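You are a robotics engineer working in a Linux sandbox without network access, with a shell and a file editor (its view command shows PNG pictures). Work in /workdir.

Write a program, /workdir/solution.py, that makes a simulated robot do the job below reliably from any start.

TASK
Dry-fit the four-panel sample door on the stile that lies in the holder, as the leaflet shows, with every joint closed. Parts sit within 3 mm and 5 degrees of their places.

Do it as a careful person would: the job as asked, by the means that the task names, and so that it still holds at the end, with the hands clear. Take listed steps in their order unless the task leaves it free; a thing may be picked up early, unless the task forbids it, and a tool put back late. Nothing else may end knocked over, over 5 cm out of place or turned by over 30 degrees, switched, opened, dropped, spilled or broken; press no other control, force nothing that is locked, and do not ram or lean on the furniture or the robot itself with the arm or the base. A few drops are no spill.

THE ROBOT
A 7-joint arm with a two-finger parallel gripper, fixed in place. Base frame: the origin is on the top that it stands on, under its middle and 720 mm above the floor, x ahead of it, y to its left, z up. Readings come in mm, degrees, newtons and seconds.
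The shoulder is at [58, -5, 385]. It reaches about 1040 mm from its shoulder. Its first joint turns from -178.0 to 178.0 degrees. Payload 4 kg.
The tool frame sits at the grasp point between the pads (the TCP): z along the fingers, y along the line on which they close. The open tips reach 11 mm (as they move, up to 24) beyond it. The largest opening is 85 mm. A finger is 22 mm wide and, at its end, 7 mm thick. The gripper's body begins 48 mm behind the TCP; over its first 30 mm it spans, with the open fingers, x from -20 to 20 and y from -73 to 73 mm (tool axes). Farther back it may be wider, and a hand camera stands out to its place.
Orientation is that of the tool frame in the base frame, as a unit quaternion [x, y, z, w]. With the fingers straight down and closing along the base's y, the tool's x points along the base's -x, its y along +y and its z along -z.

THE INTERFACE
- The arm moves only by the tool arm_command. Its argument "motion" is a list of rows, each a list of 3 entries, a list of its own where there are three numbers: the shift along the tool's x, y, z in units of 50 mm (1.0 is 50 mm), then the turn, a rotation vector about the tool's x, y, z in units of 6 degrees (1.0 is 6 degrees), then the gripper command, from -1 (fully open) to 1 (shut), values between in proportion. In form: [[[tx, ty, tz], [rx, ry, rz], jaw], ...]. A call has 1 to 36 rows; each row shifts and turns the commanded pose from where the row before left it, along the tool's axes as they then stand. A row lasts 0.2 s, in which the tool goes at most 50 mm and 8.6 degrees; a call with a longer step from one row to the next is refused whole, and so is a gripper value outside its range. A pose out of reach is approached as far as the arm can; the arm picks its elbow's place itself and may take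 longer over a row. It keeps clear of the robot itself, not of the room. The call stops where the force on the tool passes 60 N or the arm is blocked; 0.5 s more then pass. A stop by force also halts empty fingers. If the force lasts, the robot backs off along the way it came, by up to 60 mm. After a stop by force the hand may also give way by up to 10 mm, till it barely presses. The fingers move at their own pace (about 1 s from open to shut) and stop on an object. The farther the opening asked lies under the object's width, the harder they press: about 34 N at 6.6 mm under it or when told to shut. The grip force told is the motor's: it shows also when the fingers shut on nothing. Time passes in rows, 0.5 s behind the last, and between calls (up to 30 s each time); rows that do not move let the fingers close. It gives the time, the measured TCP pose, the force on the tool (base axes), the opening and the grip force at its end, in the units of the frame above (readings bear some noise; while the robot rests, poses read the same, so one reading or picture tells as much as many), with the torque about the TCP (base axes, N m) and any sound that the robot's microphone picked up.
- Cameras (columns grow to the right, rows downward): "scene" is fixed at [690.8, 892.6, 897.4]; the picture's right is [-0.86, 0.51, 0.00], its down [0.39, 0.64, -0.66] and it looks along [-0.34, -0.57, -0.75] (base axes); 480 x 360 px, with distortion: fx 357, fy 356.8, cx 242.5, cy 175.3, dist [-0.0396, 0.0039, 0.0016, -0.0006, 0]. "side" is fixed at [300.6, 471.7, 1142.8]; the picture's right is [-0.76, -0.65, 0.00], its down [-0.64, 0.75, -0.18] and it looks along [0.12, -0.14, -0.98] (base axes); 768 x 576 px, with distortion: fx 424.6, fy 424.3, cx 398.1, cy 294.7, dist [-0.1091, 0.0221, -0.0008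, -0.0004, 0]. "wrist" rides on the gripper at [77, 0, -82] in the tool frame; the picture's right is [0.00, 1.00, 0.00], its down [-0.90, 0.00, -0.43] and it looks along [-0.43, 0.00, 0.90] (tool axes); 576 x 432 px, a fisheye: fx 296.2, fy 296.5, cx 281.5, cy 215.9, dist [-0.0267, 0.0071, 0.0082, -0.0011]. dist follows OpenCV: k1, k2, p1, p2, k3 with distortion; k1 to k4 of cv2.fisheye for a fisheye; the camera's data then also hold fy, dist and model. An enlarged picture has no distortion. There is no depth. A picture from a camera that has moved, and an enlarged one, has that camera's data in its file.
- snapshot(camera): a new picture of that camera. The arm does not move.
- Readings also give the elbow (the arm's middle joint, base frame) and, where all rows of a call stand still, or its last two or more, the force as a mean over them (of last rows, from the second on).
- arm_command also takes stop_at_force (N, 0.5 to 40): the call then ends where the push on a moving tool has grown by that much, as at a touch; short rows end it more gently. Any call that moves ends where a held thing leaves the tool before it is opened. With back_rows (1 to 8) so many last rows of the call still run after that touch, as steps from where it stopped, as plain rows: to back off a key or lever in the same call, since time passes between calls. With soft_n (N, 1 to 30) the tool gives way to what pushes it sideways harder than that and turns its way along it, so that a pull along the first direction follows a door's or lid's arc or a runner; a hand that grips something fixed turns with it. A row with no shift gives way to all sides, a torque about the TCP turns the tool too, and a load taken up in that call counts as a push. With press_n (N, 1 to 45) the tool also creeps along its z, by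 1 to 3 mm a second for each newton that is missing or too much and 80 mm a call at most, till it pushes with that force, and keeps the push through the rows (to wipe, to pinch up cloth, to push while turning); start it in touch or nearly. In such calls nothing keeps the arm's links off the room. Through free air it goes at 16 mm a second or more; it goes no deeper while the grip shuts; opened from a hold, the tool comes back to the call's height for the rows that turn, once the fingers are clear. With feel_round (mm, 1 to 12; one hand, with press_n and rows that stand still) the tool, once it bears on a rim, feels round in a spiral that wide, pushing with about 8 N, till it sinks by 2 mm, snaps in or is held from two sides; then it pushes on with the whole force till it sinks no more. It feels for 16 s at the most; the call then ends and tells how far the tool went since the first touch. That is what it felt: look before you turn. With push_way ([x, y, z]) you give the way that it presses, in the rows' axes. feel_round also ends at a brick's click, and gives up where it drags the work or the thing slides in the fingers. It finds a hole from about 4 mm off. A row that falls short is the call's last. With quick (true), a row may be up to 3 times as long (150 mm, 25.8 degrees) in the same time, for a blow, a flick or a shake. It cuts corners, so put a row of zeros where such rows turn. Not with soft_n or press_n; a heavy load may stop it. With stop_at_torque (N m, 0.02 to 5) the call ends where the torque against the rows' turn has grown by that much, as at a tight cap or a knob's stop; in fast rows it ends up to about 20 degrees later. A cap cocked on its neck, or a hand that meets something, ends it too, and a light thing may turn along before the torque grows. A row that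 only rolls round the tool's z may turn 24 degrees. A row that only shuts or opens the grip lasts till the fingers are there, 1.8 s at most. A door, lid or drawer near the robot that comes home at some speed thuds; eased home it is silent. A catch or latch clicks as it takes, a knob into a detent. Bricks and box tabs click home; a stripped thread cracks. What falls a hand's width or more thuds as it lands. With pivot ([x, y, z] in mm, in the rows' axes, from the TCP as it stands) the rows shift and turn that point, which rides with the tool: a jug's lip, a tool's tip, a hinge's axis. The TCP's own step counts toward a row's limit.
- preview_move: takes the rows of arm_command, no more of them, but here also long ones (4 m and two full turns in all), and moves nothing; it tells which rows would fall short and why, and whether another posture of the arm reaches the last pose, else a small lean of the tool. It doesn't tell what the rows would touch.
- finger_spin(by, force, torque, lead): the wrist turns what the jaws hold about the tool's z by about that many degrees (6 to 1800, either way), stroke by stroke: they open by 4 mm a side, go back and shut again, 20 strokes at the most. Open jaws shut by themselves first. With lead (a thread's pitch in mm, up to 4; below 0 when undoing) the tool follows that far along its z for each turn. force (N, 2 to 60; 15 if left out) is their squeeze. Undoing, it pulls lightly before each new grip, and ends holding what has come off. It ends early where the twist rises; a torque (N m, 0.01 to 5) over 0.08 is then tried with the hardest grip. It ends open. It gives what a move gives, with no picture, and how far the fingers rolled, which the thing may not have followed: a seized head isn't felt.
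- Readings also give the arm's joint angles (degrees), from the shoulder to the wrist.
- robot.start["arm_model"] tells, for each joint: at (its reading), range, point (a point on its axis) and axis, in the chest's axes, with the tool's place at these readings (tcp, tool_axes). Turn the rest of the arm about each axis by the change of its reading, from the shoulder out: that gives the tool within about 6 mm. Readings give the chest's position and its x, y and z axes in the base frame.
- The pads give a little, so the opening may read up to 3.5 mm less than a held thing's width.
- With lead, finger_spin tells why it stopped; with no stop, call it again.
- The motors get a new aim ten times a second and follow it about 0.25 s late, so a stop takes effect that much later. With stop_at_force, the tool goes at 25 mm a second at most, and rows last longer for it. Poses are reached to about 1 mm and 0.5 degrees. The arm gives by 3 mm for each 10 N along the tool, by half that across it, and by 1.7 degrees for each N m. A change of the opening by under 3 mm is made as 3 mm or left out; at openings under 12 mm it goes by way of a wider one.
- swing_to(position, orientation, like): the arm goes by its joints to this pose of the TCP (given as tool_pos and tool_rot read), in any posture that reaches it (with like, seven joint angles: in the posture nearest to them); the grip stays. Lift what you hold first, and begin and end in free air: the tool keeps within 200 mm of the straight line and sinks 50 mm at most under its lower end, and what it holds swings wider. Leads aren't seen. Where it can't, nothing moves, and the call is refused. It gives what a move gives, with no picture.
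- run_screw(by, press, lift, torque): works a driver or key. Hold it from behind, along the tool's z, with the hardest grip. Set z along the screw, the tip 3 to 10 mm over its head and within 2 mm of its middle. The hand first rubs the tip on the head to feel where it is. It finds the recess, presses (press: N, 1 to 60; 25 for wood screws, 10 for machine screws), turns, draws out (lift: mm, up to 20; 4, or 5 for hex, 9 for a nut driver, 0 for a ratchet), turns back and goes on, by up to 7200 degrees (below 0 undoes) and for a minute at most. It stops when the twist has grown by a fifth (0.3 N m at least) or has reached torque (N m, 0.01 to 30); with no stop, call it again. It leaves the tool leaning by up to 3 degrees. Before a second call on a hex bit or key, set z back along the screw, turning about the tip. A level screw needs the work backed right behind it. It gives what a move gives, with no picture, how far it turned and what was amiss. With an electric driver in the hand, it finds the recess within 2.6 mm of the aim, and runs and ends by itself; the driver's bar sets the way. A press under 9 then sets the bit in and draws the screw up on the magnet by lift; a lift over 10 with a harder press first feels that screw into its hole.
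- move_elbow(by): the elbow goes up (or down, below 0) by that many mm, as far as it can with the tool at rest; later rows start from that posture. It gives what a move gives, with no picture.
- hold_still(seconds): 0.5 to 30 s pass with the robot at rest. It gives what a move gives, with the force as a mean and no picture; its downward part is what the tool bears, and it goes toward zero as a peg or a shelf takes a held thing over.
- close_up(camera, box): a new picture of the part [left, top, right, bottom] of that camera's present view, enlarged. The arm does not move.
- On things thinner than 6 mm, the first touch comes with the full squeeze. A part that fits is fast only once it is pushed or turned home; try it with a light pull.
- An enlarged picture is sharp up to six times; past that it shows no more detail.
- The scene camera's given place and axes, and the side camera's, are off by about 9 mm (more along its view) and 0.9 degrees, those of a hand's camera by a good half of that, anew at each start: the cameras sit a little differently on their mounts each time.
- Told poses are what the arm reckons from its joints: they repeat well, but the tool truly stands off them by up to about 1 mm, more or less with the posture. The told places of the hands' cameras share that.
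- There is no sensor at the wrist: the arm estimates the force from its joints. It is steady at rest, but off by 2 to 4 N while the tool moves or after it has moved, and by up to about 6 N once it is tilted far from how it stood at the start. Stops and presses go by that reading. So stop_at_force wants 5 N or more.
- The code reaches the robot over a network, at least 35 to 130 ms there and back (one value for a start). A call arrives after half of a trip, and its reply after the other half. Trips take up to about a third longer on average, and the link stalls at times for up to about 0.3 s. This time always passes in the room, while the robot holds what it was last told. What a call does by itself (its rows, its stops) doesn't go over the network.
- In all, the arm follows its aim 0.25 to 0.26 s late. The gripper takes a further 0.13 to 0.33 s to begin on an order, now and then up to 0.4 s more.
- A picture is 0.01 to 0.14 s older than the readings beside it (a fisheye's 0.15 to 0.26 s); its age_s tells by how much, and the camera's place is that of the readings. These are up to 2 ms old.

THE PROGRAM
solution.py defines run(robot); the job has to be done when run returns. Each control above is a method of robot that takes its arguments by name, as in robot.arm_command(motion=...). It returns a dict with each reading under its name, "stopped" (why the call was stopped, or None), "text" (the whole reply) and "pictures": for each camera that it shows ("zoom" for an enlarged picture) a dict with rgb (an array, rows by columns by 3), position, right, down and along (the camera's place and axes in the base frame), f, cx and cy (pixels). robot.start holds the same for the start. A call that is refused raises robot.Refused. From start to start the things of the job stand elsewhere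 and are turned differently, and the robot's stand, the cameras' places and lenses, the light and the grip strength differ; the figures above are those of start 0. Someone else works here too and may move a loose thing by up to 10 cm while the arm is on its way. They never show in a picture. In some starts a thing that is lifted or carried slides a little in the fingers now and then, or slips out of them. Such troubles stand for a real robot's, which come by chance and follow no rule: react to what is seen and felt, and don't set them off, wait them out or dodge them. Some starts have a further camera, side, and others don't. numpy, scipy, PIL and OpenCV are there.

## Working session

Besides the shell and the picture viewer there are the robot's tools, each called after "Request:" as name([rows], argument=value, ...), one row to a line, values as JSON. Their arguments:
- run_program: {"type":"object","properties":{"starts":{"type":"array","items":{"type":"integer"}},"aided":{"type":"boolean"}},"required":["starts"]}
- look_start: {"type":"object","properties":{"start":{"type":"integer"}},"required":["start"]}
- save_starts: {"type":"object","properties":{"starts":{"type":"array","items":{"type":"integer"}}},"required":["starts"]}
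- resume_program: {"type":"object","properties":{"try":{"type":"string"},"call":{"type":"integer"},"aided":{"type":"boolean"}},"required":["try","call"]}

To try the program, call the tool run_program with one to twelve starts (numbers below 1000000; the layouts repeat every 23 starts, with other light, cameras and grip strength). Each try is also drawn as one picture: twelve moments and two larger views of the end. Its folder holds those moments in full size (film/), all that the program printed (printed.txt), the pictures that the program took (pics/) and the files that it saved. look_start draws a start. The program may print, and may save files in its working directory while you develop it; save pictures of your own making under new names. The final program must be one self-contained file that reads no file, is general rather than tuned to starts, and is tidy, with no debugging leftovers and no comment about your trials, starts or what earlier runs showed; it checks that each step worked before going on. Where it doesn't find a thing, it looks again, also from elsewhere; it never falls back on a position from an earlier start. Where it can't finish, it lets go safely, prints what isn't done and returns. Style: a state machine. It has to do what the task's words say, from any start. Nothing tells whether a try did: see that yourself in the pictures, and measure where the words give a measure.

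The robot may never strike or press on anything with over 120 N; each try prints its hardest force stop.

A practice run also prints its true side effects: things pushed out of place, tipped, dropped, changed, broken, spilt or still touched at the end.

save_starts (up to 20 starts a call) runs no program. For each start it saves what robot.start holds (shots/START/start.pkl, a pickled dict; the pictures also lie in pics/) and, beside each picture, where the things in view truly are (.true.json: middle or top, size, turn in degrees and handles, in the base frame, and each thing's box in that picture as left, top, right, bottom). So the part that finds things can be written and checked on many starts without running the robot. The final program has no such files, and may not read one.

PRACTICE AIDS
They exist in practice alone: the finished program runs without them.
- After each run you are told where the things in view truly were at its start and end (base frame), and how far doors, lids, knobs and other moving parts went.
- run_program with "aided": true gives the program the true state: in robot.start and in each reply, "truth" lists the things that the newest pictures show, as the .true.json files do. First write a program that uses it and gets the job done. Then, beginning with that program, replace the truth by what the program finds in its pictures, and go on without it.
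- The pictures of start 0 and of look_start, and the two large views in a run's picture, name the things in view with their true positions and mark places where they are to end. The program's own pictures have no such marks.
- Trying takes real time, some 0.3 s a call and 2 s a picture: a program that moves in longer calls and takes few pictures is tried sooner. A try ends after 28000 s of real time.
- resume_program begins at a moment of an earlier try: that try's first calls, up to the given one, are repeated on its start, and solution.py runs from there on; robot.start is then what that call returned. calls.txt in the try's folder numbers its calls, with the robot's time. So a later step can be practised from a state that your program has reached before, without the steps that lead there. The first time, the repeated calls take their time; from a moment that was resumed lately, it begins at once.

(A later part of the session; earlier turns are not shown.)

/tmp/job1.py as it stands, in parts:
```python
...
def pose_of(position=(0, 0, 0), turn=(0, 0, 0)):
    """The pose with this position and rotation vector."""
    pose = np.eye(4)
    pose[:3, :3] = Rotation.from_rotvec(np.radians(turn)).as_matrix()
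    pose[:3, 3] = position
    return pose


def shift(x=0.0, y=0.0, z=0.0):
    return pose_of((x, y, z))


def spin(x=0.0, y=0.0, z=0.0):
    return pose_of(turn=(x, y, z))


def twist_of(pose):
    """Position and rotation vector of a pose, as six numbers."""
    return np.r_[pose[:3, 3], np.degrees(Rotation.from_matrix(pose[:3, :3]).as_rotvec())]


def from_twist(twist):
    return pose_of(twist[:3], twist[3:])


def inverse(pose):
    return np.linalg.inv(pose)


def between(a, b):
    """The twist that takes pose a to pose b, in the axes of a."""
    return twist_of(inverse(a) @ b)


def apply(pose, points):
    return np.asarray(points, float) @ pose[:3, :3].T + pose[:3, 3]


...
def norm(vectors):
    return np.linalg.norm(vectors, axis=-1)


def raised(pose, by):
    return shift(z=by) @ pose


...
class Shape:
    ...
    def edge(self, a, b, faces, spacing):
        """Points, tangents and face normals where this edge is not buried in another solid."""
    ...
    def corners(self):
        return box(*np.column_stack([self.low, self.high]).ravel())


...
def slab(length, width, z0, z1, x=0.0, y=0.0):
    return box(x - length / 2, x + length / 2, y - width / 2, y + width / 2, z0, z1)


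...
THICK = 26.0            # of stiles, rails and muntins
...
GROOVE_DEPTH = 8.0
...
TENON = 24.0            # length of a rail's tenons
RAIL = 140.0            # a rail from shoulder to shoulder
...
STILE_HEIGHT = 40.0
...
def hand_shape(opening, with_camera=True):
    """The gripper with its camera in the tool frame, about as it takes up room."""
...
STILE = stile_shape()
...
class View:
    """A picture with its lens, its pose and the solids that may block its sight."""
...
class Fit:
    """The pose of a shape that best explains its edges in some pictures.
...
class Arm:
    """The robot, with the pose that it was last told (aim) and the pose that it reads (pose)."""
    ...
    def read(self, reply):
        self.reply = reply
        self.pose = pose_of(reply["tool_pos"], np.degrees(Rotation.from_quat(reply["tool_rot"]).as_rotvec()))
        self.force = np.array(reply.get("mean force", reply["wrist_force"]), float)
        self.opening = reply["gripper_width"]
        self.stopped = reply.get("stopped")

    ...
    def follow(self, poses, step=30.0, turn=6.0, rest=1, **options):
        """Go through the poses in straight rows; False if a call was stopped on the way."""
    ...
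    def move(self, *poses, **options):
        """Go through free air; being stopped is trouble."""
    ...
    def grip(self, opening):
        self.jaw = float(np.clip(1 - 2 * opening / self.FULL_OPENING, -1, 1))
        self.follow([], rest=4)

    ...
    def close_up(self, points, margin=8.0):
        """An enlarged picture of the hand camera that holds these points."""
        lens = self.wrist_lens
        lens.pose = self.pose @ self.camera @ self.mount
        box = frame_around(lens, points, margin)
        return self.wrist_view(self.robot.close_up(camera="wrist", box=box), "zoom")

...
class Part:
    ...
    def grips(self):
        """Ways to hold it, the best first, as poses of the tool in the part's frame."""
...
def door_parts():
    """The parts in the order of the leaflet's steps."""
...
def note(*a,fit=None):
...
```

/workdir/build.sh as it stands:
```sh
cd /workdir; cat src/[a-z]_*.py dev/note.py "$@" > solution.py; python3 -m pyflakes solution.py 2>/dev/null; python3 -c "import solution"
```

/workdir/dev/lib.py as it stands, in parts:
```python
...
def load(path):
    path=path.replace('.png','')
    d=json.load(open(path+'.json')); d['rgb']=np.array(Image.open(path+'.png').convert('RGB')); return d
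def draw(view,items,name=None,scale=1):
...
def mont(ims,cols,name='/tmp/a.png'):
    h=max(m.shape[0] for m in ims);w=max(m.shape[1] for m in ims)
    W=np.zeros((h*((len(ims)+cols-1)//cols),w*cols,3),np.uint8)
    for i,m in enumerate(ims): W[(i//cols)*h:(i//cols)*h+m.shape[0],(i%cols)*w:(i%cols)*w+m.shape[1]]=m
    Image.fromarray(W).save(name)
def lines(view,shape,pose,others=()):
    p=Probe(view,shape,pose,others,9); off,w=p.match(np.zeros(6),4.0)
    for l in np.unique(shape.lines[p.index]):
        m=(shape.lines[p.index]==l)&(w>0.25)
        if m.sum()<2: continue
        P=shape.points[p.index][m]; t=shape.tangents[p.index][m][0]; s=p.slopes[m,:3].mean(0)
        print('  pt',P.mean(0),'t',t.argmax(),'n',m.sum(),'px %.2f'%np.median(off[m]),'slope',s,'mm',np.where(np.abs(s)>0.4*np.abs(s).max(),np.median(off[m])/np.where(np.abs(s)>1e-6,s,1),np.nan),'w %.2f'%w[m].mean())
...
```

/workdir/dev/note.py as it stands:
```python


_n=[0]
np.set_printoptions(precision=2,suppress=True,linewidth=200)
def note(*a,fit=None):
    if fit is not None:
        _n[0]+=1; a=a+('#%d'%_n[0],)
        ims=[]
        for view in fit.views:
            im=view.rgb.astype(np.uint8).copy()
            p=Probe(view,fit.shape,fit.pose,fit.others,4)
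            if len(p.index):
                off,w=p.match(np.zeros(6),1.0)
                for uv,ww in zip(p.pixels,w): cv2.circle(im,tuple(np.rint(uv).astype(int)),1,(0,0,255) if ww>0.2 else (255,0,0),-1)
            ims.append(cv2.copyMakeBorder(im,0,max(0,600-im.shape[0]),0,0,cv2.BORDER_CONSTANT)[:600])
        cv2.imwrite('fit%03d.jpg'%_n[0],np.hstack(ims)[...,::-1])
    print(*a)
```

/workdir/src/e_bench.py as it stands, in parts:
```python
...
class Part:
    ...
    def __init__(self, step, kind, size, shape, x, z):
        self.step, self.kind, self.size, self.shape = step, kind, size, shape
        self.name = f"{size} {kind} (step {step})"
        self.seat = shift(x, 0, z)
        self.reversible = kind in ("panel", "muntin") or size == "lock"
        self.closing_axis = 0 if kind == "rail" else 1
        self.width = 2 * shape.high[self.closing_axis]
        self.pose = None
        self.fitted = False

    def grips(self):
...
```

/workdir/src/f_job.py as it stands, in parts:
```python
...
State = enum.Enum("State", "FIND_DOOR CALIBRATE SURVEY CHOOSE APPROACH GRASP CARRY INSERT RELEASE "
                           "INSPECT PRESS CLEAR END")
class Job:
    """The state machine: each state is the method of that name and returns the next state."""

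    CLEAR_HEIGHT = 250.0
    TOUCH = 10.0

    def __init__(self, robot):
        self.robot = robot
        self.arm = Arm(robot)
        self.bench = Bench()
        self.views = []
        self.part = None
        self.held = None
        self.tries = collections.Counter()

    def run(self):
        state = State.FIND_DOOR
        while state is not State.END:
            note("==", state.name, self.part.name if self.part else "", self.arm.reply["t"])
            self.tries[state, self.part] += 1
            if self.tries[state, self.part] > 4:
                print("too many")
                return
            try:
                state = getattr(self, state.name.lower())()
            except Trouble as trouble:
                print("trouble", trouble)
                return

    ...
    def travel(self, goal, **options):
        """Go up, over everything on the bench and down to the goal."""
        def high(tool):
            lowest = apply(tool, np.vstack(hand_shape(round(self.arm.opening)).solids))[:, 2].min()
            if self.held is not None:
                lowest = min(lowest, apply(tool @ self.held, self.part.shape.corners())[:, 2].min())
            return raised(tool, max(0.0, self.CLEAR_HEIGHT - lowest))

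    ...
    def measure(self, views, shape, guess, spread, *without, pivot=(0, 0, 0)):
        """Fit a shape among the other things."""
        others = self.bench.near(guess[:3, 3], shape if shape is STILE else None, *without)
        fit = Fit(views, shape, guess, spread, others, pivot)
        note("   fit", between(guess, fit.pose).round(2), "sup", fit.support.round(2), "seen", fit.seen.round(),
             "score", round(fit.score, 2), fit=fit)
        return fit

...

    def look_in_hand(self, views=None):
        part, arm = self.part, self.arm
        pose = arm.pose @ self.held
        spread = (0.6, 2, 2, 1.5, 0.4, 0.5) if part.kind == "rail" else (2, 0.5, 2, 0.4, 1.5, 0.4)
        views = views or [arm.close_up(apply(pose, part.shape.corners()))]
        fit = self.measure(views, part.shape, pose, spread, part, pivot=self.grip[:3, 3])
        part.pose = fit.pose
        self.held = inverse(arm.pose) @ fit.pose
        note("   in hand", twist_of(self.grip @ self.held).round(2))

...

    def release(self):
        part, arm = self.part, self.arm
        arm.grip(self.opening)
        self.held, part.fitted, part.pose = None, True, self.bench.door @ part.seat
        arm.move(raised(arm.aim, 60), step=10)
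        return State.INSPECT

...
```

View /tmp/a.png

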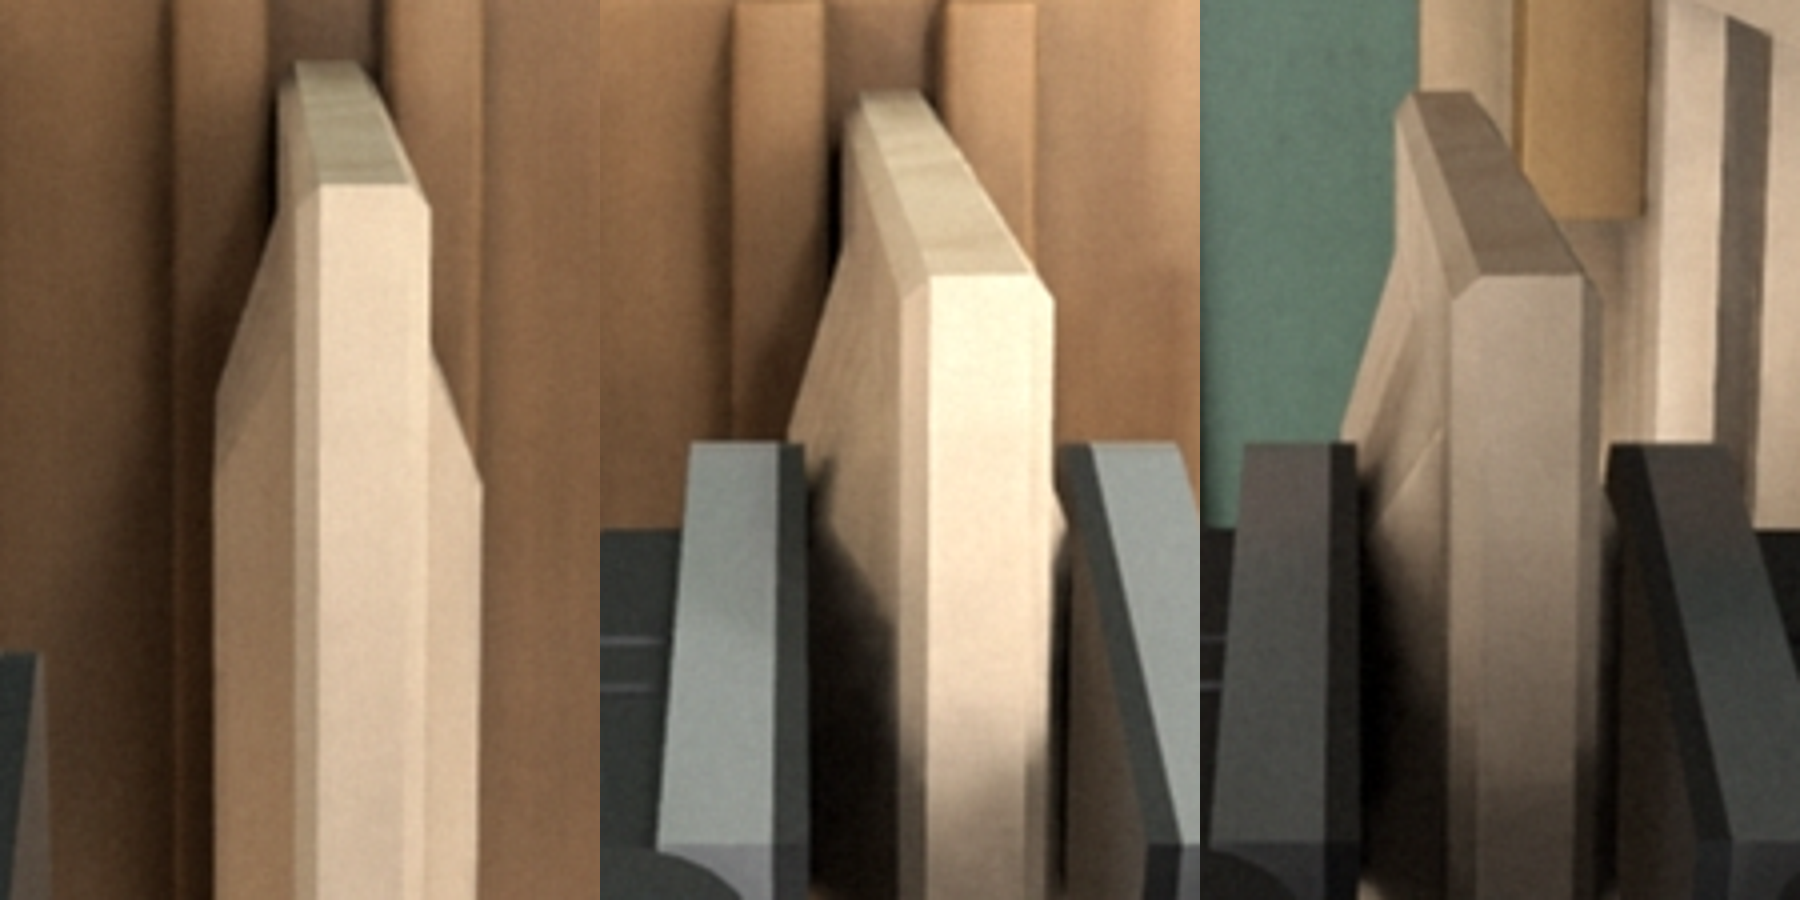

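```bash
cd /workdir; cat > dev/t10.py <<'E'
exec(open('/workdir/dev/lib.py').read())
class R: pass
r=R(); r.start=pickle.load(open('/workdir/shots/0/start.pkl','rb')); arm=Arm(r)
M=from_twist(np.array([-6.42,2.25,-6.83,0.2,0.13,0.02]))
part=door_parts()[3]; grip=part.grips()[0]
ims=[]
for n in ('158','164'):
    v=View(load(f'/workdir/runs/010_start0/pics/{n}_zoom'),M)
    print(v.told[:3,:3].T@[0,0,1], v.focal, v.centre)
    print({k:x for k,x in load(f'/workdir/runs/010_start0/pics/{n}_zoom').items() if k!='rgb'})
E
python3 dev/t10.py; cat runs/010_start0/pics/000_wrist.json
```

```text
[ 0.    0.18 -0.98] [552.8 552.8] [247.9  62.6]
{'position': [263.5, 686.8, 173.5], 'right': [0.9807, 0.1956, 0.002], 'down': [0.1922, -0.9651, 0.1777], 'along': [0.0367, -0.1738, -0.9841], 'f': 552.8, 'cx': 247.9, 'cy': 62.6, 'age_s': 0.209}
[ 0.02  0.18 -0.98] [550.7 550.7] [235.9  62.6]
{'position': [329.2, 103.1, 391.2], 'right': [-0.9997, -0.0035, 0.0232], 'down': [0.0008, 0.9836, 0.1807], 'along': [-0.0234, 0.1806, -0.9833], 'f': 550.7, 'cx': 235.9, 'cy': 62.6, 'age_s': 0.208}
{"position": [464.6, 50.2, 390.5], "right": [-0.0026, 1.0, 0.0019], "down": [0.9013, 0.0016, 0.4331], "along": [0.433, 0.0028, -0.9013], "f": 296.2, "cx": 281.5, "cy": 215.9, "fy": 296.5, "dist": [-0.0267, 0.0071, 0.0082, -0.0011], "model": "fisheye", "age_s": 0.201}
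```

```bash
cd /workdir; cat > dev/t10.py <<'E'
exec(open('/workdir/dev/lib.py').read())
class R: pass
r=R(); r.start=pickle.load(open('/workdir/shots/0/start.pkl','rb')); arm=Arm(r)
M=from_twist(np.array([-6.42,2.25,-6.83,0.2,0.13,0.02]))
part=door_parts()[3]; grip=part.grips()[0]
ims=[]
for n in ('158','164'):
    v=View(load(f'/workdir/runs/010_start0/pics/{n}_zoom'),M)
    tool=v.told@inverse(arm.camera); v.blockers=[(hand_shape(16,False),tool,1.0)]
    for sr in (0.02,1.0):
        g=tool@inverse(grip)
        f=Fit([v],part.shape,g,(2,1,2,sr,1,0.4),pivot=grip[:3,3]); print(n,sr,between(g,f.pose),f.support,f.score)
        if n=='164': lines(v,part.shape,f.pose)
        ims.append(draw(v,[(part.shape,f.pose)],scale=4)[40:940,780:1380][:, :450+150])
mont([i[:,100:550] for i in ims],4)
E
python3 dev/t10.py
```

```text
158 0.02 [-1.3  -1.99  0.34 -0.    0.74  0.19] [0.68 0.88 0.84 0.92 0.8  0.79] 0.8071544686973477
158 1.0 [-0.9  -1.1   1.31  1.27  0.61  0.12] [0.8  0.87 0.84 0.9  0.81 0.86] 0.8568461858517317
164 0.02 [-1.25 -2.05 -0.74 -0.    0.4   0.26] [0.88 0.85 0.91 0.86 0.94 0.79] 0.8229997571684001
  pt [29.   -2.3  35.25] t 0 n 28 px 0.05 slope [-0.    5.26 -0.55] mm [ nan 0.01  nan] w 0.71
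  pt [22.33  2.3  35.25] t 0 n 18 px 0.04 slope [-0.    5.21 -0.3 ] mm [ nan 0.01  nan] w 0.51
  pt [57.  -2.3  0. ] t 2 n 35 px -0.87 slope [ 1.9  -3.74 -0.  ] mm [-0.46  0.23   nan] w 0.63
  pt [ 57.     0.   -35.25] t 1 n 2 px 0.09 slope [-3.24  0.    0.39] mm [-0.03   nan   nan] w 0.75
  pt [57.    0.   35.25] t 1 n 2 px -0.08 slope [-5.41 -0.    1.11] mm [0.01  nan  nan] w 0.82
  pt [57.   2.3  0. ] t 2 n 35 px -2.27 slope [ 1.13 -4.04 -0.  ] mm [ nan 0.56  nan] w 0.61
  pt [27.25 -3.5  33.75] t 0 n 28 px -0.15 slope [-0.    5.17 -0.6 ] mm [  nan -0.03   nan] w 0.66
  pt [27.25  3.5  33.75] t 0 n 28 px 0.52 slope [-0.    5.18 -0.23] mm [nan 0.1 nan] w 0.67
  pt [55.5  3.5  0. ] t 2 n 33 px -1.09 slope [ 0.84 -4.09  0.  ] mm [ nan 0.27  nan] w 0.60
  pt [43.12 -5.19 21.38] t 1 n 2 px 0.19 slope [ 1.76 -4.42 -0.02] mm [  nan -0.04   nan] w 0.81
  pt [ 42.41   5.47 -20.66] t 2 n 7 px -3.91 slope [-1.03 -3.33  0.29] mm [ nan 1.17  nan] w 0.51
  pt [41.7   5.75 19.95] t 1 n 8 px -1.24 slope [-2.39 -3.97  0.83] mm [0.52 0.31  nan] w 0.60
  pt [26.    8.   14.25] t 0 n 10 px -0.70 slope [-0.    4.38  0.  ] mm [  nan -0.16   nan] w 0.64
  pt [36.    8.    0.08] t 2 n 13 px 0.05 slope [-0.01 -4.   -0.  ] mm [  nan -0.01   nan] w 0.64
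164 1.0 [-0.93 -1.19  0.54  1.11  0.45  0.14] [0.93 0.85 0.93 0.87 0.94 0.84] 0.858733781628042
  pt [29.   -2.3  35.25] t 0 n 28 px 0.14 slope [-0.    5.31 -0.67] mm [ nan 0.03  nan] w 0.71
  pt [23.05  2.3  35.25] t 0 n 19 px -0.27 slope [-0.    5.27 -0.41] mm [  nan -0.05   nan] w 0.49
  pt [57.  -2.3  0. ] t 2 n 35 px 0.67 slope [ 2.22 -3.61 -0.  ] mm [ 0.3  -0.18   nan] w 0.67
  pt [ 57.     0.   -35.25] t 1 n 2 px 0.25 slope [-3.26  0.    0.38] mm [-0.08   nan   nan] w 0.81
  pt [57.    0.   35.25] t 1 n 2 px 0.39 slope [-5.48  0.    1.12] mm [-0.07   nan   nan] w 0.82
  pt [57.   2.3  0. ] t 2 n 35 px -0.07 slope [ 1.51 -3.96  0.  ] mm [ nan 0.02  nan] w 0.75
  pt [27.25 -3.5  33.75] t 0 n 28 px -0.18 slope [-0.    5.22 -0.71] mm [  nan -0.03   nan] w 0.65
  pt [ 49.45   3.5  -33.75] t 0 n 2 px -0.02 slope [-0.    3.28 -0.12] mm [  nan -0.01   nan] w 0.84
  pt [27.36  3.5  33.75] t 0 n 27 px 0.23 slope [-0.    5.24 -0.34] mm [ nan 0.04  nan] w 0.71
  pt [55.5  3.5  0. ] t 2 n 33 px -0.09 slope [ 1.2  -4.04 -0.  ] mm [ nan 0.02  nan] w 0.68
  pt [41.7  -5.75 19.95] t 1 n 2 px -0.01 slope [ 1.65 -4.44  0.1 ] mm [nan  0. nan] w 0.82
  pt [ 41.7    5.75 -19.95] t 2 n 8 px 0.03 slope [-1.01 -3.38  0.32] mm [  nan -0.01   nan] w 0.83
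  pt [41.7   5.75 19.95] t 1 n 8 px -0.14 slope [-2.48 -3.96  0.92] mm [0.06 0.04  nan] w 0.60
  pt [-9.   -8.   14.25] t 0 n 4 px 0.43 slope [-0.    4.2  -0.64] mm [nan 0.1 nan] w 0.83
  pt [30.    8.   14.25] t 0 n 6 px -3.00 slope [-0.    4.45 -0.07] mm [  nan -0.67   nan] w 0.51
  pt [36.    8.    2.04] t 2 n 12 px -3.10 slope [ 0.18 -4.1   0.  ] mm [ nan 0.76  nan] w 0.55
```

View /tmp/a.png

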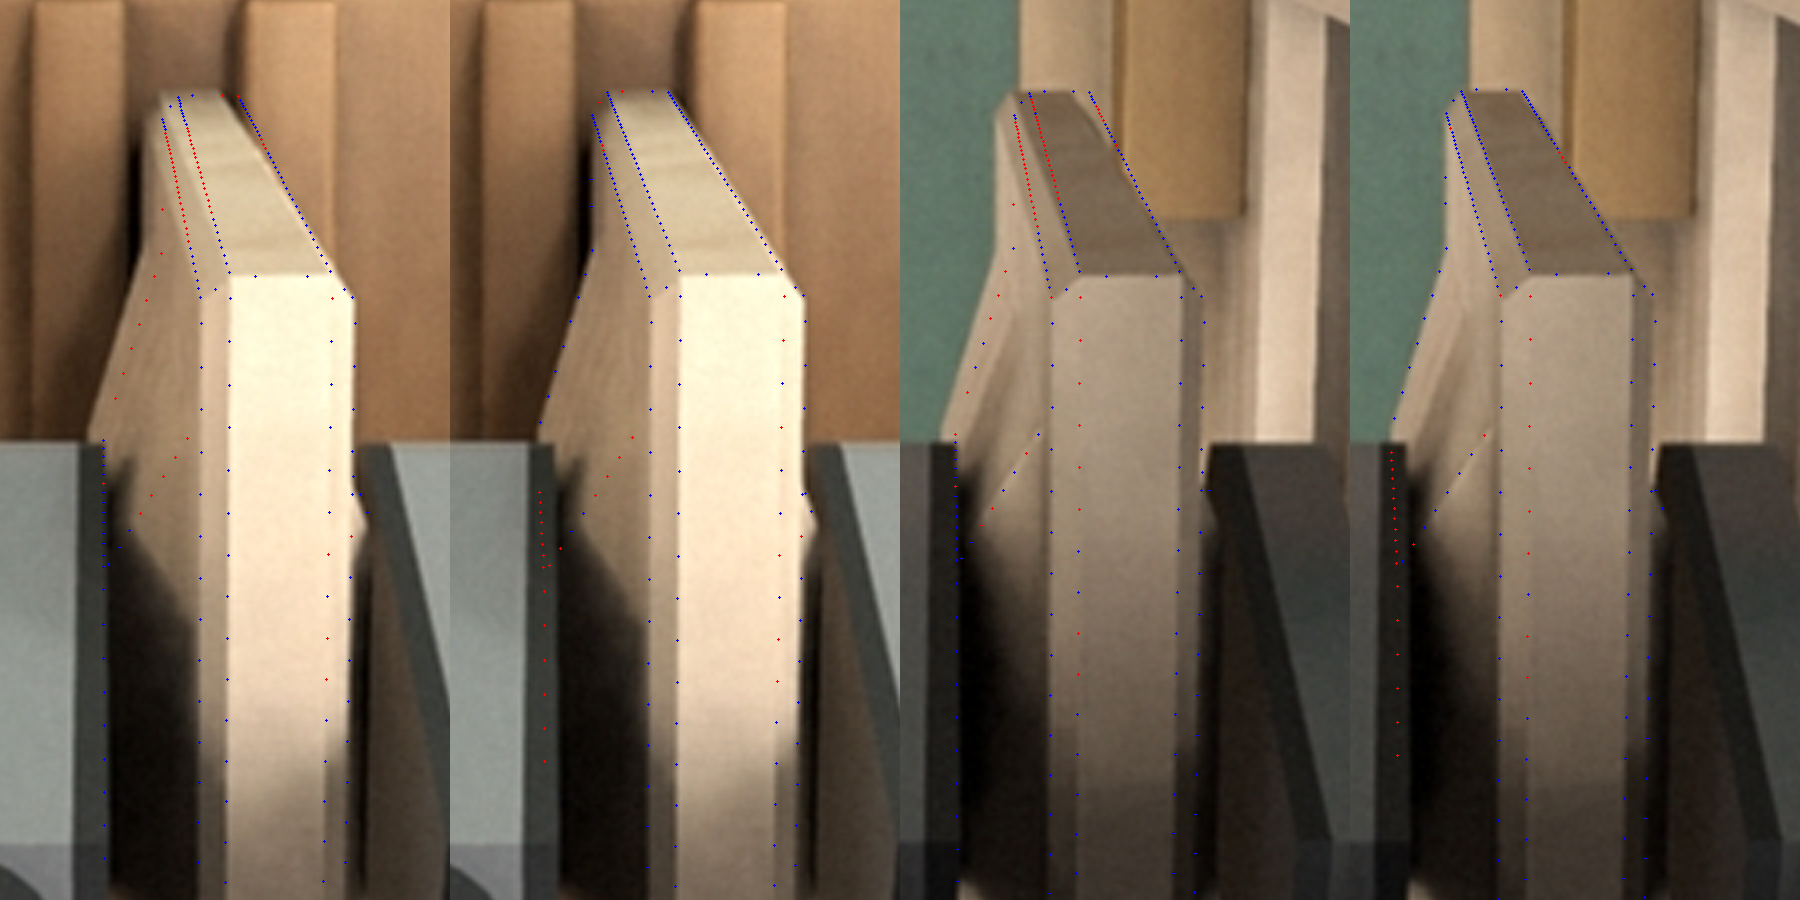

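```bash
cd /workdir; cat > /tmp/main.py <<'E'
import pickle
def run(robot):
    st=robot.start
    def P(r): return pose_of(r['tool_pos'],np.degrees(Rotation.from_quat(r['tool_rot']).as_rotvec()))
    arm=Arm.__new__(Arm); arm.robot=robot; arm.read(st); arm.aim=arm.pose; arm.jaw=1
    arm.follow([raised(arm.aim,40)])
    rng=np.random.default_rng(0)
    T0=arm.aim
    print('yaw trims')
    for trial in range(6):
        goal=shift(*T0[:3,3])@spin(*rng.normal(0,.5,3))@shift(*-T0[:3,3])@T0
        arm.follow([goal],rest=2); out=[between(goal,arm.pose)[3:].round(2).tolist()]
        for k in range(3):
            e=between(arm.pose,goal); a=arm.aim@spin(*e[3:])
            arm.follow([a@spin(0,0,2),a],turn=1,rest=2); out.append(between(goal,arm.pose)[3:].round(2).tolist())
        print(out)
    print('plain trims')
    for trial in range(6):
        goal=shift(*T0[:3,3])@spin(*rng.normal(0,.5,3))@shift(*-T0[:3,3])@T0
        arm.follow([goal],rest=2); out=[between(goal,arm.pose)[3:].round(2).tolist()]
        for k in range(4):
            e=between(arm.pose,goal); a=arm.aim@spin(*(0.5*e[3:]))
            arm.follow([a],turn=1,rest=2); out.append(between(goal,arm.pose)[3:].round(2).tolist())
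        print(out)
    print('descents')
    for gain,dz in ((.5,2),(.5,2),(.8,2),(.8,2),(.5,1),(.5,1),(.5,3),(.5,3)):
        goal=T0[:2,3]+rng.normal(0,2,2)
        arm.follow([shift(*(goal-T0[:2,3]))@T0],rest=2); out=[]
        for k in range(10):
            e=goal-arm.pose[:2,3]; out.append(e.round(1).tolist())
            arm.follow([shift(*(gain*e),-dz)@arm.aim],rest=2)
        print(gain,dz,out)
E
sh build.sh /tmp/main.py
```

```text
(no output)
```

Request:
resume_program(try="010_start0", call=144)

```text
start 0: the program ran to its end; ended at 426 s after 143 calls; force stops 0; side effects: pd panel short1 is still touched; picture: runs/013_start0/film.png
truly, at the start (base frame, mm): door stile middle [368.0, 292.0, 20.0], turned 93.0 degrees; wide door rail middle [223.0, -103.0, 104.0], turned 92.0 degrees; lock rail middle [423.0, -96.0, 104.0], turned 92.0 degrees; narrow door rail middle [323.0, -99.0, 104.0], turned 92.0 degrees; short raised panel middle [395.0, 632.0, 47.0], turned 101.0 degrees; short raised panel middle [277.0, 609.0, 47.0], turned 101.0 degrees; short muntin middle [433.0, 411.0, 15.0], turned 85.0 degrees; long raised panel middle [336.0, 621.0, 47.0], turned 101.0 degrees; long raised panel middle [218.0, 597.0, 47.0], turned 101.0 degrees; long muntin middle [428.0, 190.0, 15.0], turned 95.0 degrees; door stile middle [265.0, 270.0, 32.0], turned 90.0 degrees; rail block middle [323.0, -99.0, 17.0], turned 92.0 degrees
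truly, at the end (base frame, mm): door stile middle [368.0, 292.0, 20.0], turned 93.0 degrees; wide door rail middle [265.0, 100.0, 122.0], turned 90.0 degrees; lock rail middle [265.0, 255.0, 122.0], turned 90.0 degrees; narrow door rail middle [266.0, 450.0, 122.0], turned 90.0 degrees; short raised panel middle [395.0, 633.0, 47.0], turned 101.0 degrees; short raised panel middle [266.0, 179.0, 265.0], turned -90.0 degrees; short muntin middle [433.0, 411.0, 15.0], turned 85.0 degrees; long raised panel middle [336.0, 621.0, 47.0], turned 101.0 degrees; long raised panel middle [218.0, 597.0, 47.0], turned 101.0 degrees; long muntin middle [428.0, 190.0, 15.0], turned 95.0 degrees; door stile middle [265.0, 270.0, 32.0], turned 90.0 degrees; rail block middle [323.0, -99.0, 17.0], turned 92.0 degrees
yaw trims
[[0.18, -0.02, -0.32], [0.17, 0.05, 0.34], [-0.05, -0.02, 0.14], [-0.02, 0.15, -0.1]]
[[0.46, -0.19, -0.12], [-0.22, 0.14, 0.04], [0.09, -0.19, 0.16], [-0.23, 0.13, 0.12]]
[[0.64, 0.09, -0.27], [-0.17, -0.16, 0.27], [-0.12, 0.0, -0.05], [-0.15, -0.0, 0.11]]
[[0.36, 0.19, -0.14], [0.0, -0.3, 0.05], [0.19, -0.14, -0.09], [0.03, 0.27, 0.47]]
[[0.4, -0.25, -0.11], [-0.38, 0.32, 0.19], [0.45, -0.17, 0.06], [-0.22, 0.08, -0.36]]
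[[0.27, -0.19, -0.25], [-0.21, 0.22, 0.26], [0.32, -0.28, 0.0], [0.23, 0.13, 0.08]]
plain trims
[[0.39, -0.28, -0.19], [0.08, 0.21, -0.3], [-0.14, 0.2, 0.16], [0.25, -0.21, 0.29], [0.12, -0.04, 0.03]]
[[0.17, 0.03, -0.25], [0.17, 0.03, -0.25], [0.1, 0.03, 0.24], [0.1, 0.03, 0.24], [0.1, 0.03, 0.24]]
[[0.61, -0.2, -0.2], [-0.07, -0.04, 0.04], [-0.07, -0.04, 0.04], [-0.07, -0.04, 0.04], [-0.07, -0.04, 0.04]]
[[0.37, 0.12, -0.28], [0.37, -0.05, -0.29], [-0.18, -0.21, 0.13], [-0.18, -0.21, 0.13], [0.22, 0.03, 0.19]]
[[0.39, -0.01, 0.04], [-0.01, -0.25, -0.02], [-0.01, -0.25, -0.02], [0.16, 0.4, -0.07], [0.07, -0.17, -0.01]]
[[0.5, 0.19, -0.06], [0.04, -0.13, -0.29], [0.2, -0.13, -0.27], [-0.03, -0.14, 0.19], [0.14, -0.14, 0.21]]
descents
0.5 2 [[0.2, 0.5], [0.3, 0.4], [-0.3, -0.3], [-0.4, -0.2], [-0.2, 0.1], [-0.1, -0.1], [-0.1, 0.1], [0.1, -0.2], [-0.1, -0.1], [-0.1, 0.1]]
0.5 2 [[-0.0, 0.1], [-0.1, -0.3], [-0.2, 0.2], [-0.5, -0.1], [-0.1, 0.1], [0.5, -0.2], [0.1, -0.0], [0.1, -0.0], [-0.1, 0.3], [-0.1, 0.1]]
0.8 2 [[-0.0, 0.3], [-0.0, 0.1], [-0.0, 0.2], [0.1, 0.2], [-0.3, -0.5], [-0.5, -0.2], [1.3, 0.0], [-0.3, -0.3], [-0.3, -0.1], [0.1, 0.1]]
0.8 2 [[0.2, 0.3], [0.1, -0.1], [0.1, -0.0], [-0.1, -0.1], [0.1, 0.2], [0.1, 0.2], [-0.0, 0.2], [-0.1, -0.0], [-0.1, 0.3], [-0.2, -0.0]]
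0.5 1 [[-0.2, -0.0], [-0.1, 0.3], [-0.1, 0.3], [-0.1, 0.2], [-0.1, 0.3], [0.8, -0.2], [-0.1, 0.4], [-0.5, -0.5], [-0.2, 0.3], [0.9, -0.1]]
0.5 1 [[-0.3, 0.5], [0.0, 0.2], [0.0, 0.2], [0.2, 0.0], [0.2, 0.0], [0.4, 0.0], [0.1, 0.0], [0.3, -0.3], [0.3, -0.2], [-0.2, -0.3]]
0.5 3 [[0.6, 0.1], [0.6, 0.1], [0.1, 0.1], [0.0, 0.0], [-0.2, -0.1], [0.2, 0.0], [-0.3, 0.1], [-0.2, -0.2], [-0.2, 0.2], [-0.3, 0.3]]
0.5 3 [[0.4, 0.3], [0.2, 0.2], [0.4, 0.2], [0.2, 0.2], [0.1, -0.1], [0.0, -0.0], [0.0, -0.2], [-0.7, -0.1], [-0.6, -0.1], [0.0, -0.0]]
```

```bash
cd /workdir; python3 - <<'E'
p='src/f_job.py'; s=open(p).read()
old=s[s.index('    def look_in_hand(self, views=None):'):s.index('    def release(self):')]
new='''    def look_in_hand(self):
        """Find how the part sits in the fingers; tells how it has moved in them."""
        part, arm = self.part, self.arm
        view = arm.close_up(apply(arm.pose @ self.held, part.shape.corners()), 14)
        tool = view.told @ inverse(arm.camera)
        spread = (0.6, 2, 3, 2, 0.5, 0.5) if part.kind == "rail" else (2, 0.6, 3, 0.8, 2, 0.4)
        fit = self.measure([view], part.shape, tool @ self.held, spread, part, pivot=self.grip[:3, 3])
        moved = between(fit.guess, fit.pose)
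        part.pose, self.held = fit.pose, inverse(tool) @ fit.pose
        note("   in hand", twist_of(self.grip @ self.held).round(2))
        return moved

    def carry(self):
        part, arm, bench = self.part, self.arm, self.bench
        turn = spin(z=180 * (abs(between(bench.door @ part.seat, self.seat)[5]) > 90))
        self.travel(raised(self.seat, part.gates[0] + 22) @ inverse(self.held))
        self.look_in_hand()
        self.seat = (self.over_mortise() if part.kind == "rail" else self.between_rails()) @ turn
        return State.INSERT

    def over_mortise(self):
        """A rail's seat, as the stile shows it from here."""
        part, arm, bench = self.part, self.arm, self.bench
        x = part.seat[0, 3]
        view = arm.close_up(apply(bench.door, slab(part.width + 30, THICK, 10, 30, x)))
        fit = self.measure([view], STILE, bench.door, (1, 1, 0.3, 0.1, 0.05, 0.3), pivot=(x, 0, 20))
        return fit.pose @ part.seat

    def between_rails(self):
        """The part's seat, as the tops of the rails give it."""
        part, arm, bench = self.part, self.arm, self.bench
        names = {"short": ("wide", "lock"), "long": ("lock", "narrow"), "top": ("wide", "lock", "narrow")}[part.size]
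        hover, offsets = raised(self.seat, part.gates[0] + 22) @ inverse(self.held), []
        for rail in bench.parts[:3]:
            if rail.size in names:
                top = apply(rail.pose, (0, 0, 80))
                camera = hover @ arm.camera @ arm.mount
                rays = [camera[:3, :3] @ (side * 0.36, -0.12, 1) for side in (-1, 1)]
                tools = [shift(*(top - camera[:3, 3] - ray * (top[2] - camera[2, 3]) / ray[2])) @ hover for ray in rays]
                arm.move(max(tools, key=arm.room), rest=2)
                part.pose = arm.pose @ self.held
                view = arm.close_up(apply(rail.pose, slab(rail.width, THICK, 40, 94)))
                fit = self.measure([view], rail.shape, rail.pose, (1, 1, 0.3, 0.3, 0.3, 0.5), rail, pivot=(0, 0, 70))
                if fit.count > 30:
                    offsets.append(apply(inverse(bench.door) @ fit.pose, (0, 0, 80)) - (rail.seat[0, 3], 0, 0))
                    offsets[-1][2] = rail.seat[0, 3]
        note("   rail tops", np.round(offsets, 2).tolist())
        dx, dy, x = np.array(offsets).T
        slope, middle = np.polyfit(x - part.seat[0, 3], dy, 1) if len(x) > 1 else (0, dy[0])
        return bench.door @ part.seat @ shift(dx.mean(), middle) @ spin(z=np.degrees(slope))

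    def misfit(self):
        """The twist from the seat to the held part, taken at its lower edge."""
        foot = shift(z=self.part.shape.low[2])
        return between(self.seat @ foot, self.arm.pose @ self.held @ foot)

    def square_up(self):
        """Bring the held part over its seat and turn it till it is square to it."""
        part, arm = self.part, self.arm
        arm.move(raised(self.seat, part.gates[0] + 8) @ inverse(self.held), rest=2)
        slack = np.minimum(np.degrees(0.3 / part.shape.high[0]), 0.4) * np.array([0, 1.5, 1]) + (0.5, 0, 0)
        for count in range(14):
            turn = self.misfit()[3:]
            if (np.abs(turn) < slack * (1 + count / 14)).all():
                break
            about = arm.pose @ self.held
            arm.follow([about @ spin(*(-0.5 * turn)) @ inverse(about) @ arm.aim], rest=2)
        note("   square", count, self.misfit().round(2))

    def nudge(self, down):
        """Go down a little, steering to the line over the seat; tells whether the part bears on something."""
        arm = self.arm
        aside = self.seat[:3, :2] @ (self.aside - self.misfit()[:2])
        arm.follow([shift(*(0.5 * aside - (0, 0, down))) @ arm.aim], step=5, rest=3)
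        load = arm.force[2] - np.median(self.loads[-5:] or arm.force[2])
        note("      nudge", self.misfit()[:3].round(2), arm.force.round(1), round(load, 1))
        if load < 1.8:
            self.loads.append(arm.force[2])
        return load >= 1.8

    def sink(self, height, step):
        """Lower the part to this height over its seat; False if it comes to bear on something."""
        touches = 0
        while touches < 2 and (touches or self.misfit()[2] > height + 0.6):
            down = 1.2 if touches else min(step, self.misfit()[2] - height)
            touches = touches + 1 if self.nudge(down) else 0
        return not touches

    def insert(self):
        part, arm = self.part, self.arm
        self.square_up()
        self.loads = []
        self.aside = np.array(self.SEARCH[(self.tries[State.INSERT, part] - 1) % len(self.SEARCH)])
        entered = True
        for gate in part.gates:
            entered = entered and self.sink(gate + 6, 6) and self.sink(gate + 1.5, 2)
            for _ in range(8):
                if not entered or norm(self.misfit()[:2] - self.aside) < 0.35:
                    break
                self.nudge(0.2)
            entered = entered and self.sink(gate - 4, 2.5)
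        if entered and part.kind != "rail":
            entered = abs(self.look_in_hand()[4]) < 1.2
        if not entered:
            note("BLOCKED at", self.misfit().round(2))
            arm.follow([raised(arm.aim, part.gates[0] + 8 - self.misfit()[2])], step=4)
            return State.CARRY
        self.aside = self.misfit()[:2]
        if self.sink(max(self.drop, 6), 8) and not self.drop:
            arm.follow([raised(arm.aim, -self.misfit()[2] - 4)], step=3, stop_at_force=self.TOUCH)
        note("seated at", self.misfit().round(2), arm.force)
        return State.RELEASE

'''
s=s.replace(old,new)
s=s.replace("    TOUCH = 10.0\n","    TOUCH = 10.0\n    SEARCH = ((0, 0), (0, 0), (0.7, 0), (-0.7, 0), (0, 0.9), (0, -0.9))\n")
s=s.replace("self.tries[state, self.part] > 4","self.tries[state, self.part] > 6")
open(p,'w').write(s)
p='src/e_bench.py'; s=open(p).read()
s=s.replace('''        self.pose = None
        self.fitted = False
''','''        self.gates = self.find_gates()
        self.pose = None
        self.fitted = False

    def find_gates(self):
        """The heights over its seat at which it has to find an opening."""
        if self.kind in ("rail", "stile"):
            return [TENON, TENON - GROOVE_DEPTH]
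        shoulder = STILE_HEIGHT / 2 + RAIL - self.seat[2, 3] - self.shape.low[2]
        return [shoulder + TENON, shoulder] + [shoulder - GROOVE_DEPTH] * (self.kind == "muntin")
''')
open(p,'w').write(s)
E
sh build.sh
```

```text
(no output)
```

Request:
run_program(starts=[0])

```text
start 0: the program ran to its end; ended at 93 s after 38 calls; force stops 0; side effects: none; picture: runs/014_start0/film.png
truly, at the start (base frame, mm): door stile middle [368.0, 292.0, 20.0], turned 93.0 degrees; wide door rail middle [223.0, -103.0, 104.0], turned 92.0 degrees; lock rail middle [423.0, -96.0, 104.0], turned 92.0 degrees; narrow door rail middle [323.0, -99.0, 104.0], turned 92.0 degrees; short raised panel middle [395.0, 632.0, 47.0], turned 101.0 degrees; short raised panel middle [277.0, 609.0, 47.0], turned 101.0 degrees; short muntin middle [433.0, 411.0, 15.0], turned 85.0 degrees; long raised panel middle [336.0, 621.0, 47.0], turned 101.0 degrees; long raised panel middle [218.0, 597.0, 47.0], turned 101.0 degrees; long muntin middle [428.0, 190.0, 15.0], turned 95.0 degrees; door stile middle [265.0, 270.0, 32.0], turned 90.0 degrees; rail block middle [323.0, -99.0, 17.0], turned 92.0 degrees
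truly, at the end (base frame, mm): door stile middle [368.0, 292.0, 20.0], turned 93.0 degrees; wide door rail middle [223.0, -103.0, 104.0], turned 92.0 degrees; lock rail middle [227.0, 265.0, 55.0], turned 72.0 degrees; narrow door rail middle [323.0, -99.0, 104.0], turned 92.0 degrees; short raised panel middle [395.0, 632.0, 47.0], turned 101.0 degrees; short raised panel middle [277.0, 609.0, 47.0], turned 101.0 degrees; short muntin middle [433.0, 411.0, 15.0], turned 85.0 degrees; long raised panel middle [336.0, 621.0, 47.0], turned 101.0 degrees; long raised panel middle [218.0, 597.0, 47.0], turned 101.0 degrees; long muntin middle [428.0, 190.0, 15.0], turned 95.0 degrees; door stile middle [265.0, 270.0, 32.0], turned 90.0 degrees
. 134.  25. 116.  23.  88.] score 0.99 #4
   fit [-6.47  2.32 -5.31  0.17 -0.16 -0.18] sup [1. 1. 1. 1. 1. 1.] seen [ 14. 125. 141.  61.  90.  82.] score 1.0 #5
   fit [-2.3   7.89 -5.47 -0.23 -0.46 -0.06] sup [0.94 1.   1.   1.   1.   1.  ] seen [ 11. 133.  93. 106.  64.  74.] score 1.0 #6
mount [-6.42  2.26 -6.72  0.19  0.12  0.03] door [265.8  270.63  31.82   0.02   0.01  89.98] 1.6048836803524422
== SURVEY  48.7
place [(0.92, array([0.96, 0.92])), (0.76, array([0.91, 0.5 ])), (0.7, array([0.88, 0.33]))]
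slots [[0.79, 0.58, 0.94], [0.87, 0.74, 0.83], [0.68, 0.87, 0.43]]
place [(0.76, array([0.87, 0.74])), (0.76, array([0.87, 0.74])), (0.62, array([0.81, 0.58]))]
slots [[0.82, 0.51, 0.87, 0.66], [0.45, 0.81, 0.52, 0.9], [0.82, 0.51, 0.87, 0.66], [0.45, 0.81, 0.52, 0.9]]
place [(1.0, array([0.98, 1.  ])), (0.37, array([0.43, 0.36]))]
place [(0.97, array([0.9 , 0.98])), (0.67, array([0.5 , 0.65])), (0.44, array([0.42, 0.43])), (0.47, array([0.39, 0.48]))]
place [(0.98, array([0.91, 0.99])), (0.67, array([0.78, 0.63])), (0.44, array([0.42, 0.43]))]
[('wide rail (step 2)', [223.1, -100.9, 101.5, 0.5, 0.3, 91.8]), ('lock rail (step 2)', [423.8, -94.9, 102.1, -0.1, -0.0, 92.3]), ('narrow rail (step 2)', [323.7, -97.7, 101.8, 0.2, 0.2, 91.5]), ('short panel (step 3)', [278.4, 611.1, 47.2, -1.1, -1.3, 101.1]), ('long panel (step 3)', [219.5, 599.4, 47.8, -0.3, -0.7, 101.0]), ('short muntin (step 4)', [434.3, 413.9, 13.0, 0.2, 0.1, 85.0]), ('long muntin (step 4)', [428.8, 192.4, 16.4, 0.0, -0.1, 94.8]), ('short panel (step 5)', [395.4, 634.6, 48.1, 0.7, 0.4, 101.1]), ('long panel (step 5)', [336.3, 622.6, 47.1, -0.5, -0.3, 101.1]), ('top stile (step 6)', [368.0, 294.4, 21.9, 0.1, -0.2, 93.3])]
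== CHOOSE  62.3
== APPROACH lock rail (step 2) 62.3
plan rank 2 drop 0 room 24
   fit [-1.27  0.83  0.46  0.09 -0.27 -0.68] sup [0.9  0.82 0.71 0.73 0.84 0.93] seen [104.  76.  53.  56.  46.  37.] score 0.89 #7
== GRASP lock rail (step 2) 77.9
   fit [-0.21  0.2   0.07  0.03 -0.02 -0.01] sup [0.93 0.83 0.7  0.74 0.89 0.94] seen [102.  76.  53.  57.  45.  37.] score 0.9 #8
opening 50.0 force [0.46 1.05 0.2 ] off [-0.01 -0.93  0.1   0.22 -0.23 -0.09]
   fit [-0.63  0.94  1.06 -0.09  0.36  0.07] sup [0.97 0.99 0.96 0.99 0.96 0.97] seen [61. 61. 25. 29. 21. 36.] score 0.98 #9
   in hand [-1.79  0.67  1.16 -0.32  0.6   0.06]
== CARRY lock rail (step 2) 87.5
trouble the arm stopped short: stopped in row 16: the held thing left the tool; the commanded pose is now the measured one
```

View /workdir/runs/014_start0/film.png

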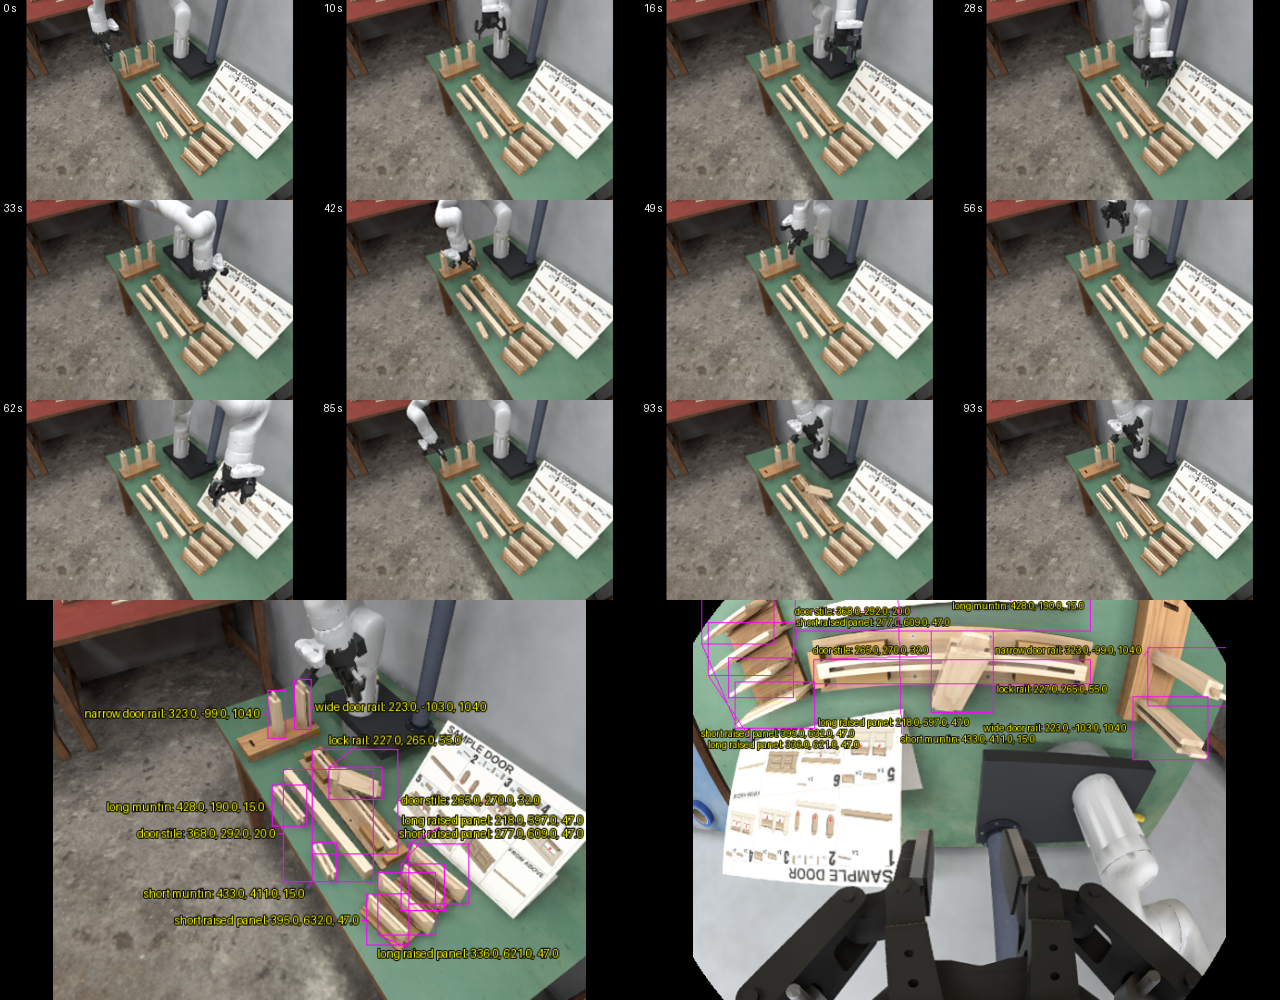

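```bash
cd /workdir; tail -8 runs/014_start0/calls.txt; sed -n 30,42p runs/010_start0/calls.txt; ls runs/014_start0/film
```

```text
31 79.2 s arm_command
32 79.3 s close_up
33 82.5 s arm_command
34 85.0 s arm_command
35 85.1 s close_up
36 87.5 s arm_command
37 89.5 s arm_command
38 93.3 s arm_command
30 76.1 s close_up
31 77.3 s arm_command
32 77.4 s close_up
33 80.6 s arm_command
34 83.1 s arm_command
35 83.2 s close_up
36 85.6 s arm_command
37 87.6 s arm_command
38 92.7 s arm_command
39 92.8 s close_up
40 92.9 s close_up
41 94.2 s arm_command
42 95.3 s arm_command
00_0s.png
01_10s.png
02_16s.png
03_28s.png
04_33s.png
05_42s.png
06_49s.png
07_56s.png
08_62s.png
09_85s.png
10_93s.png
11_93s.png
```

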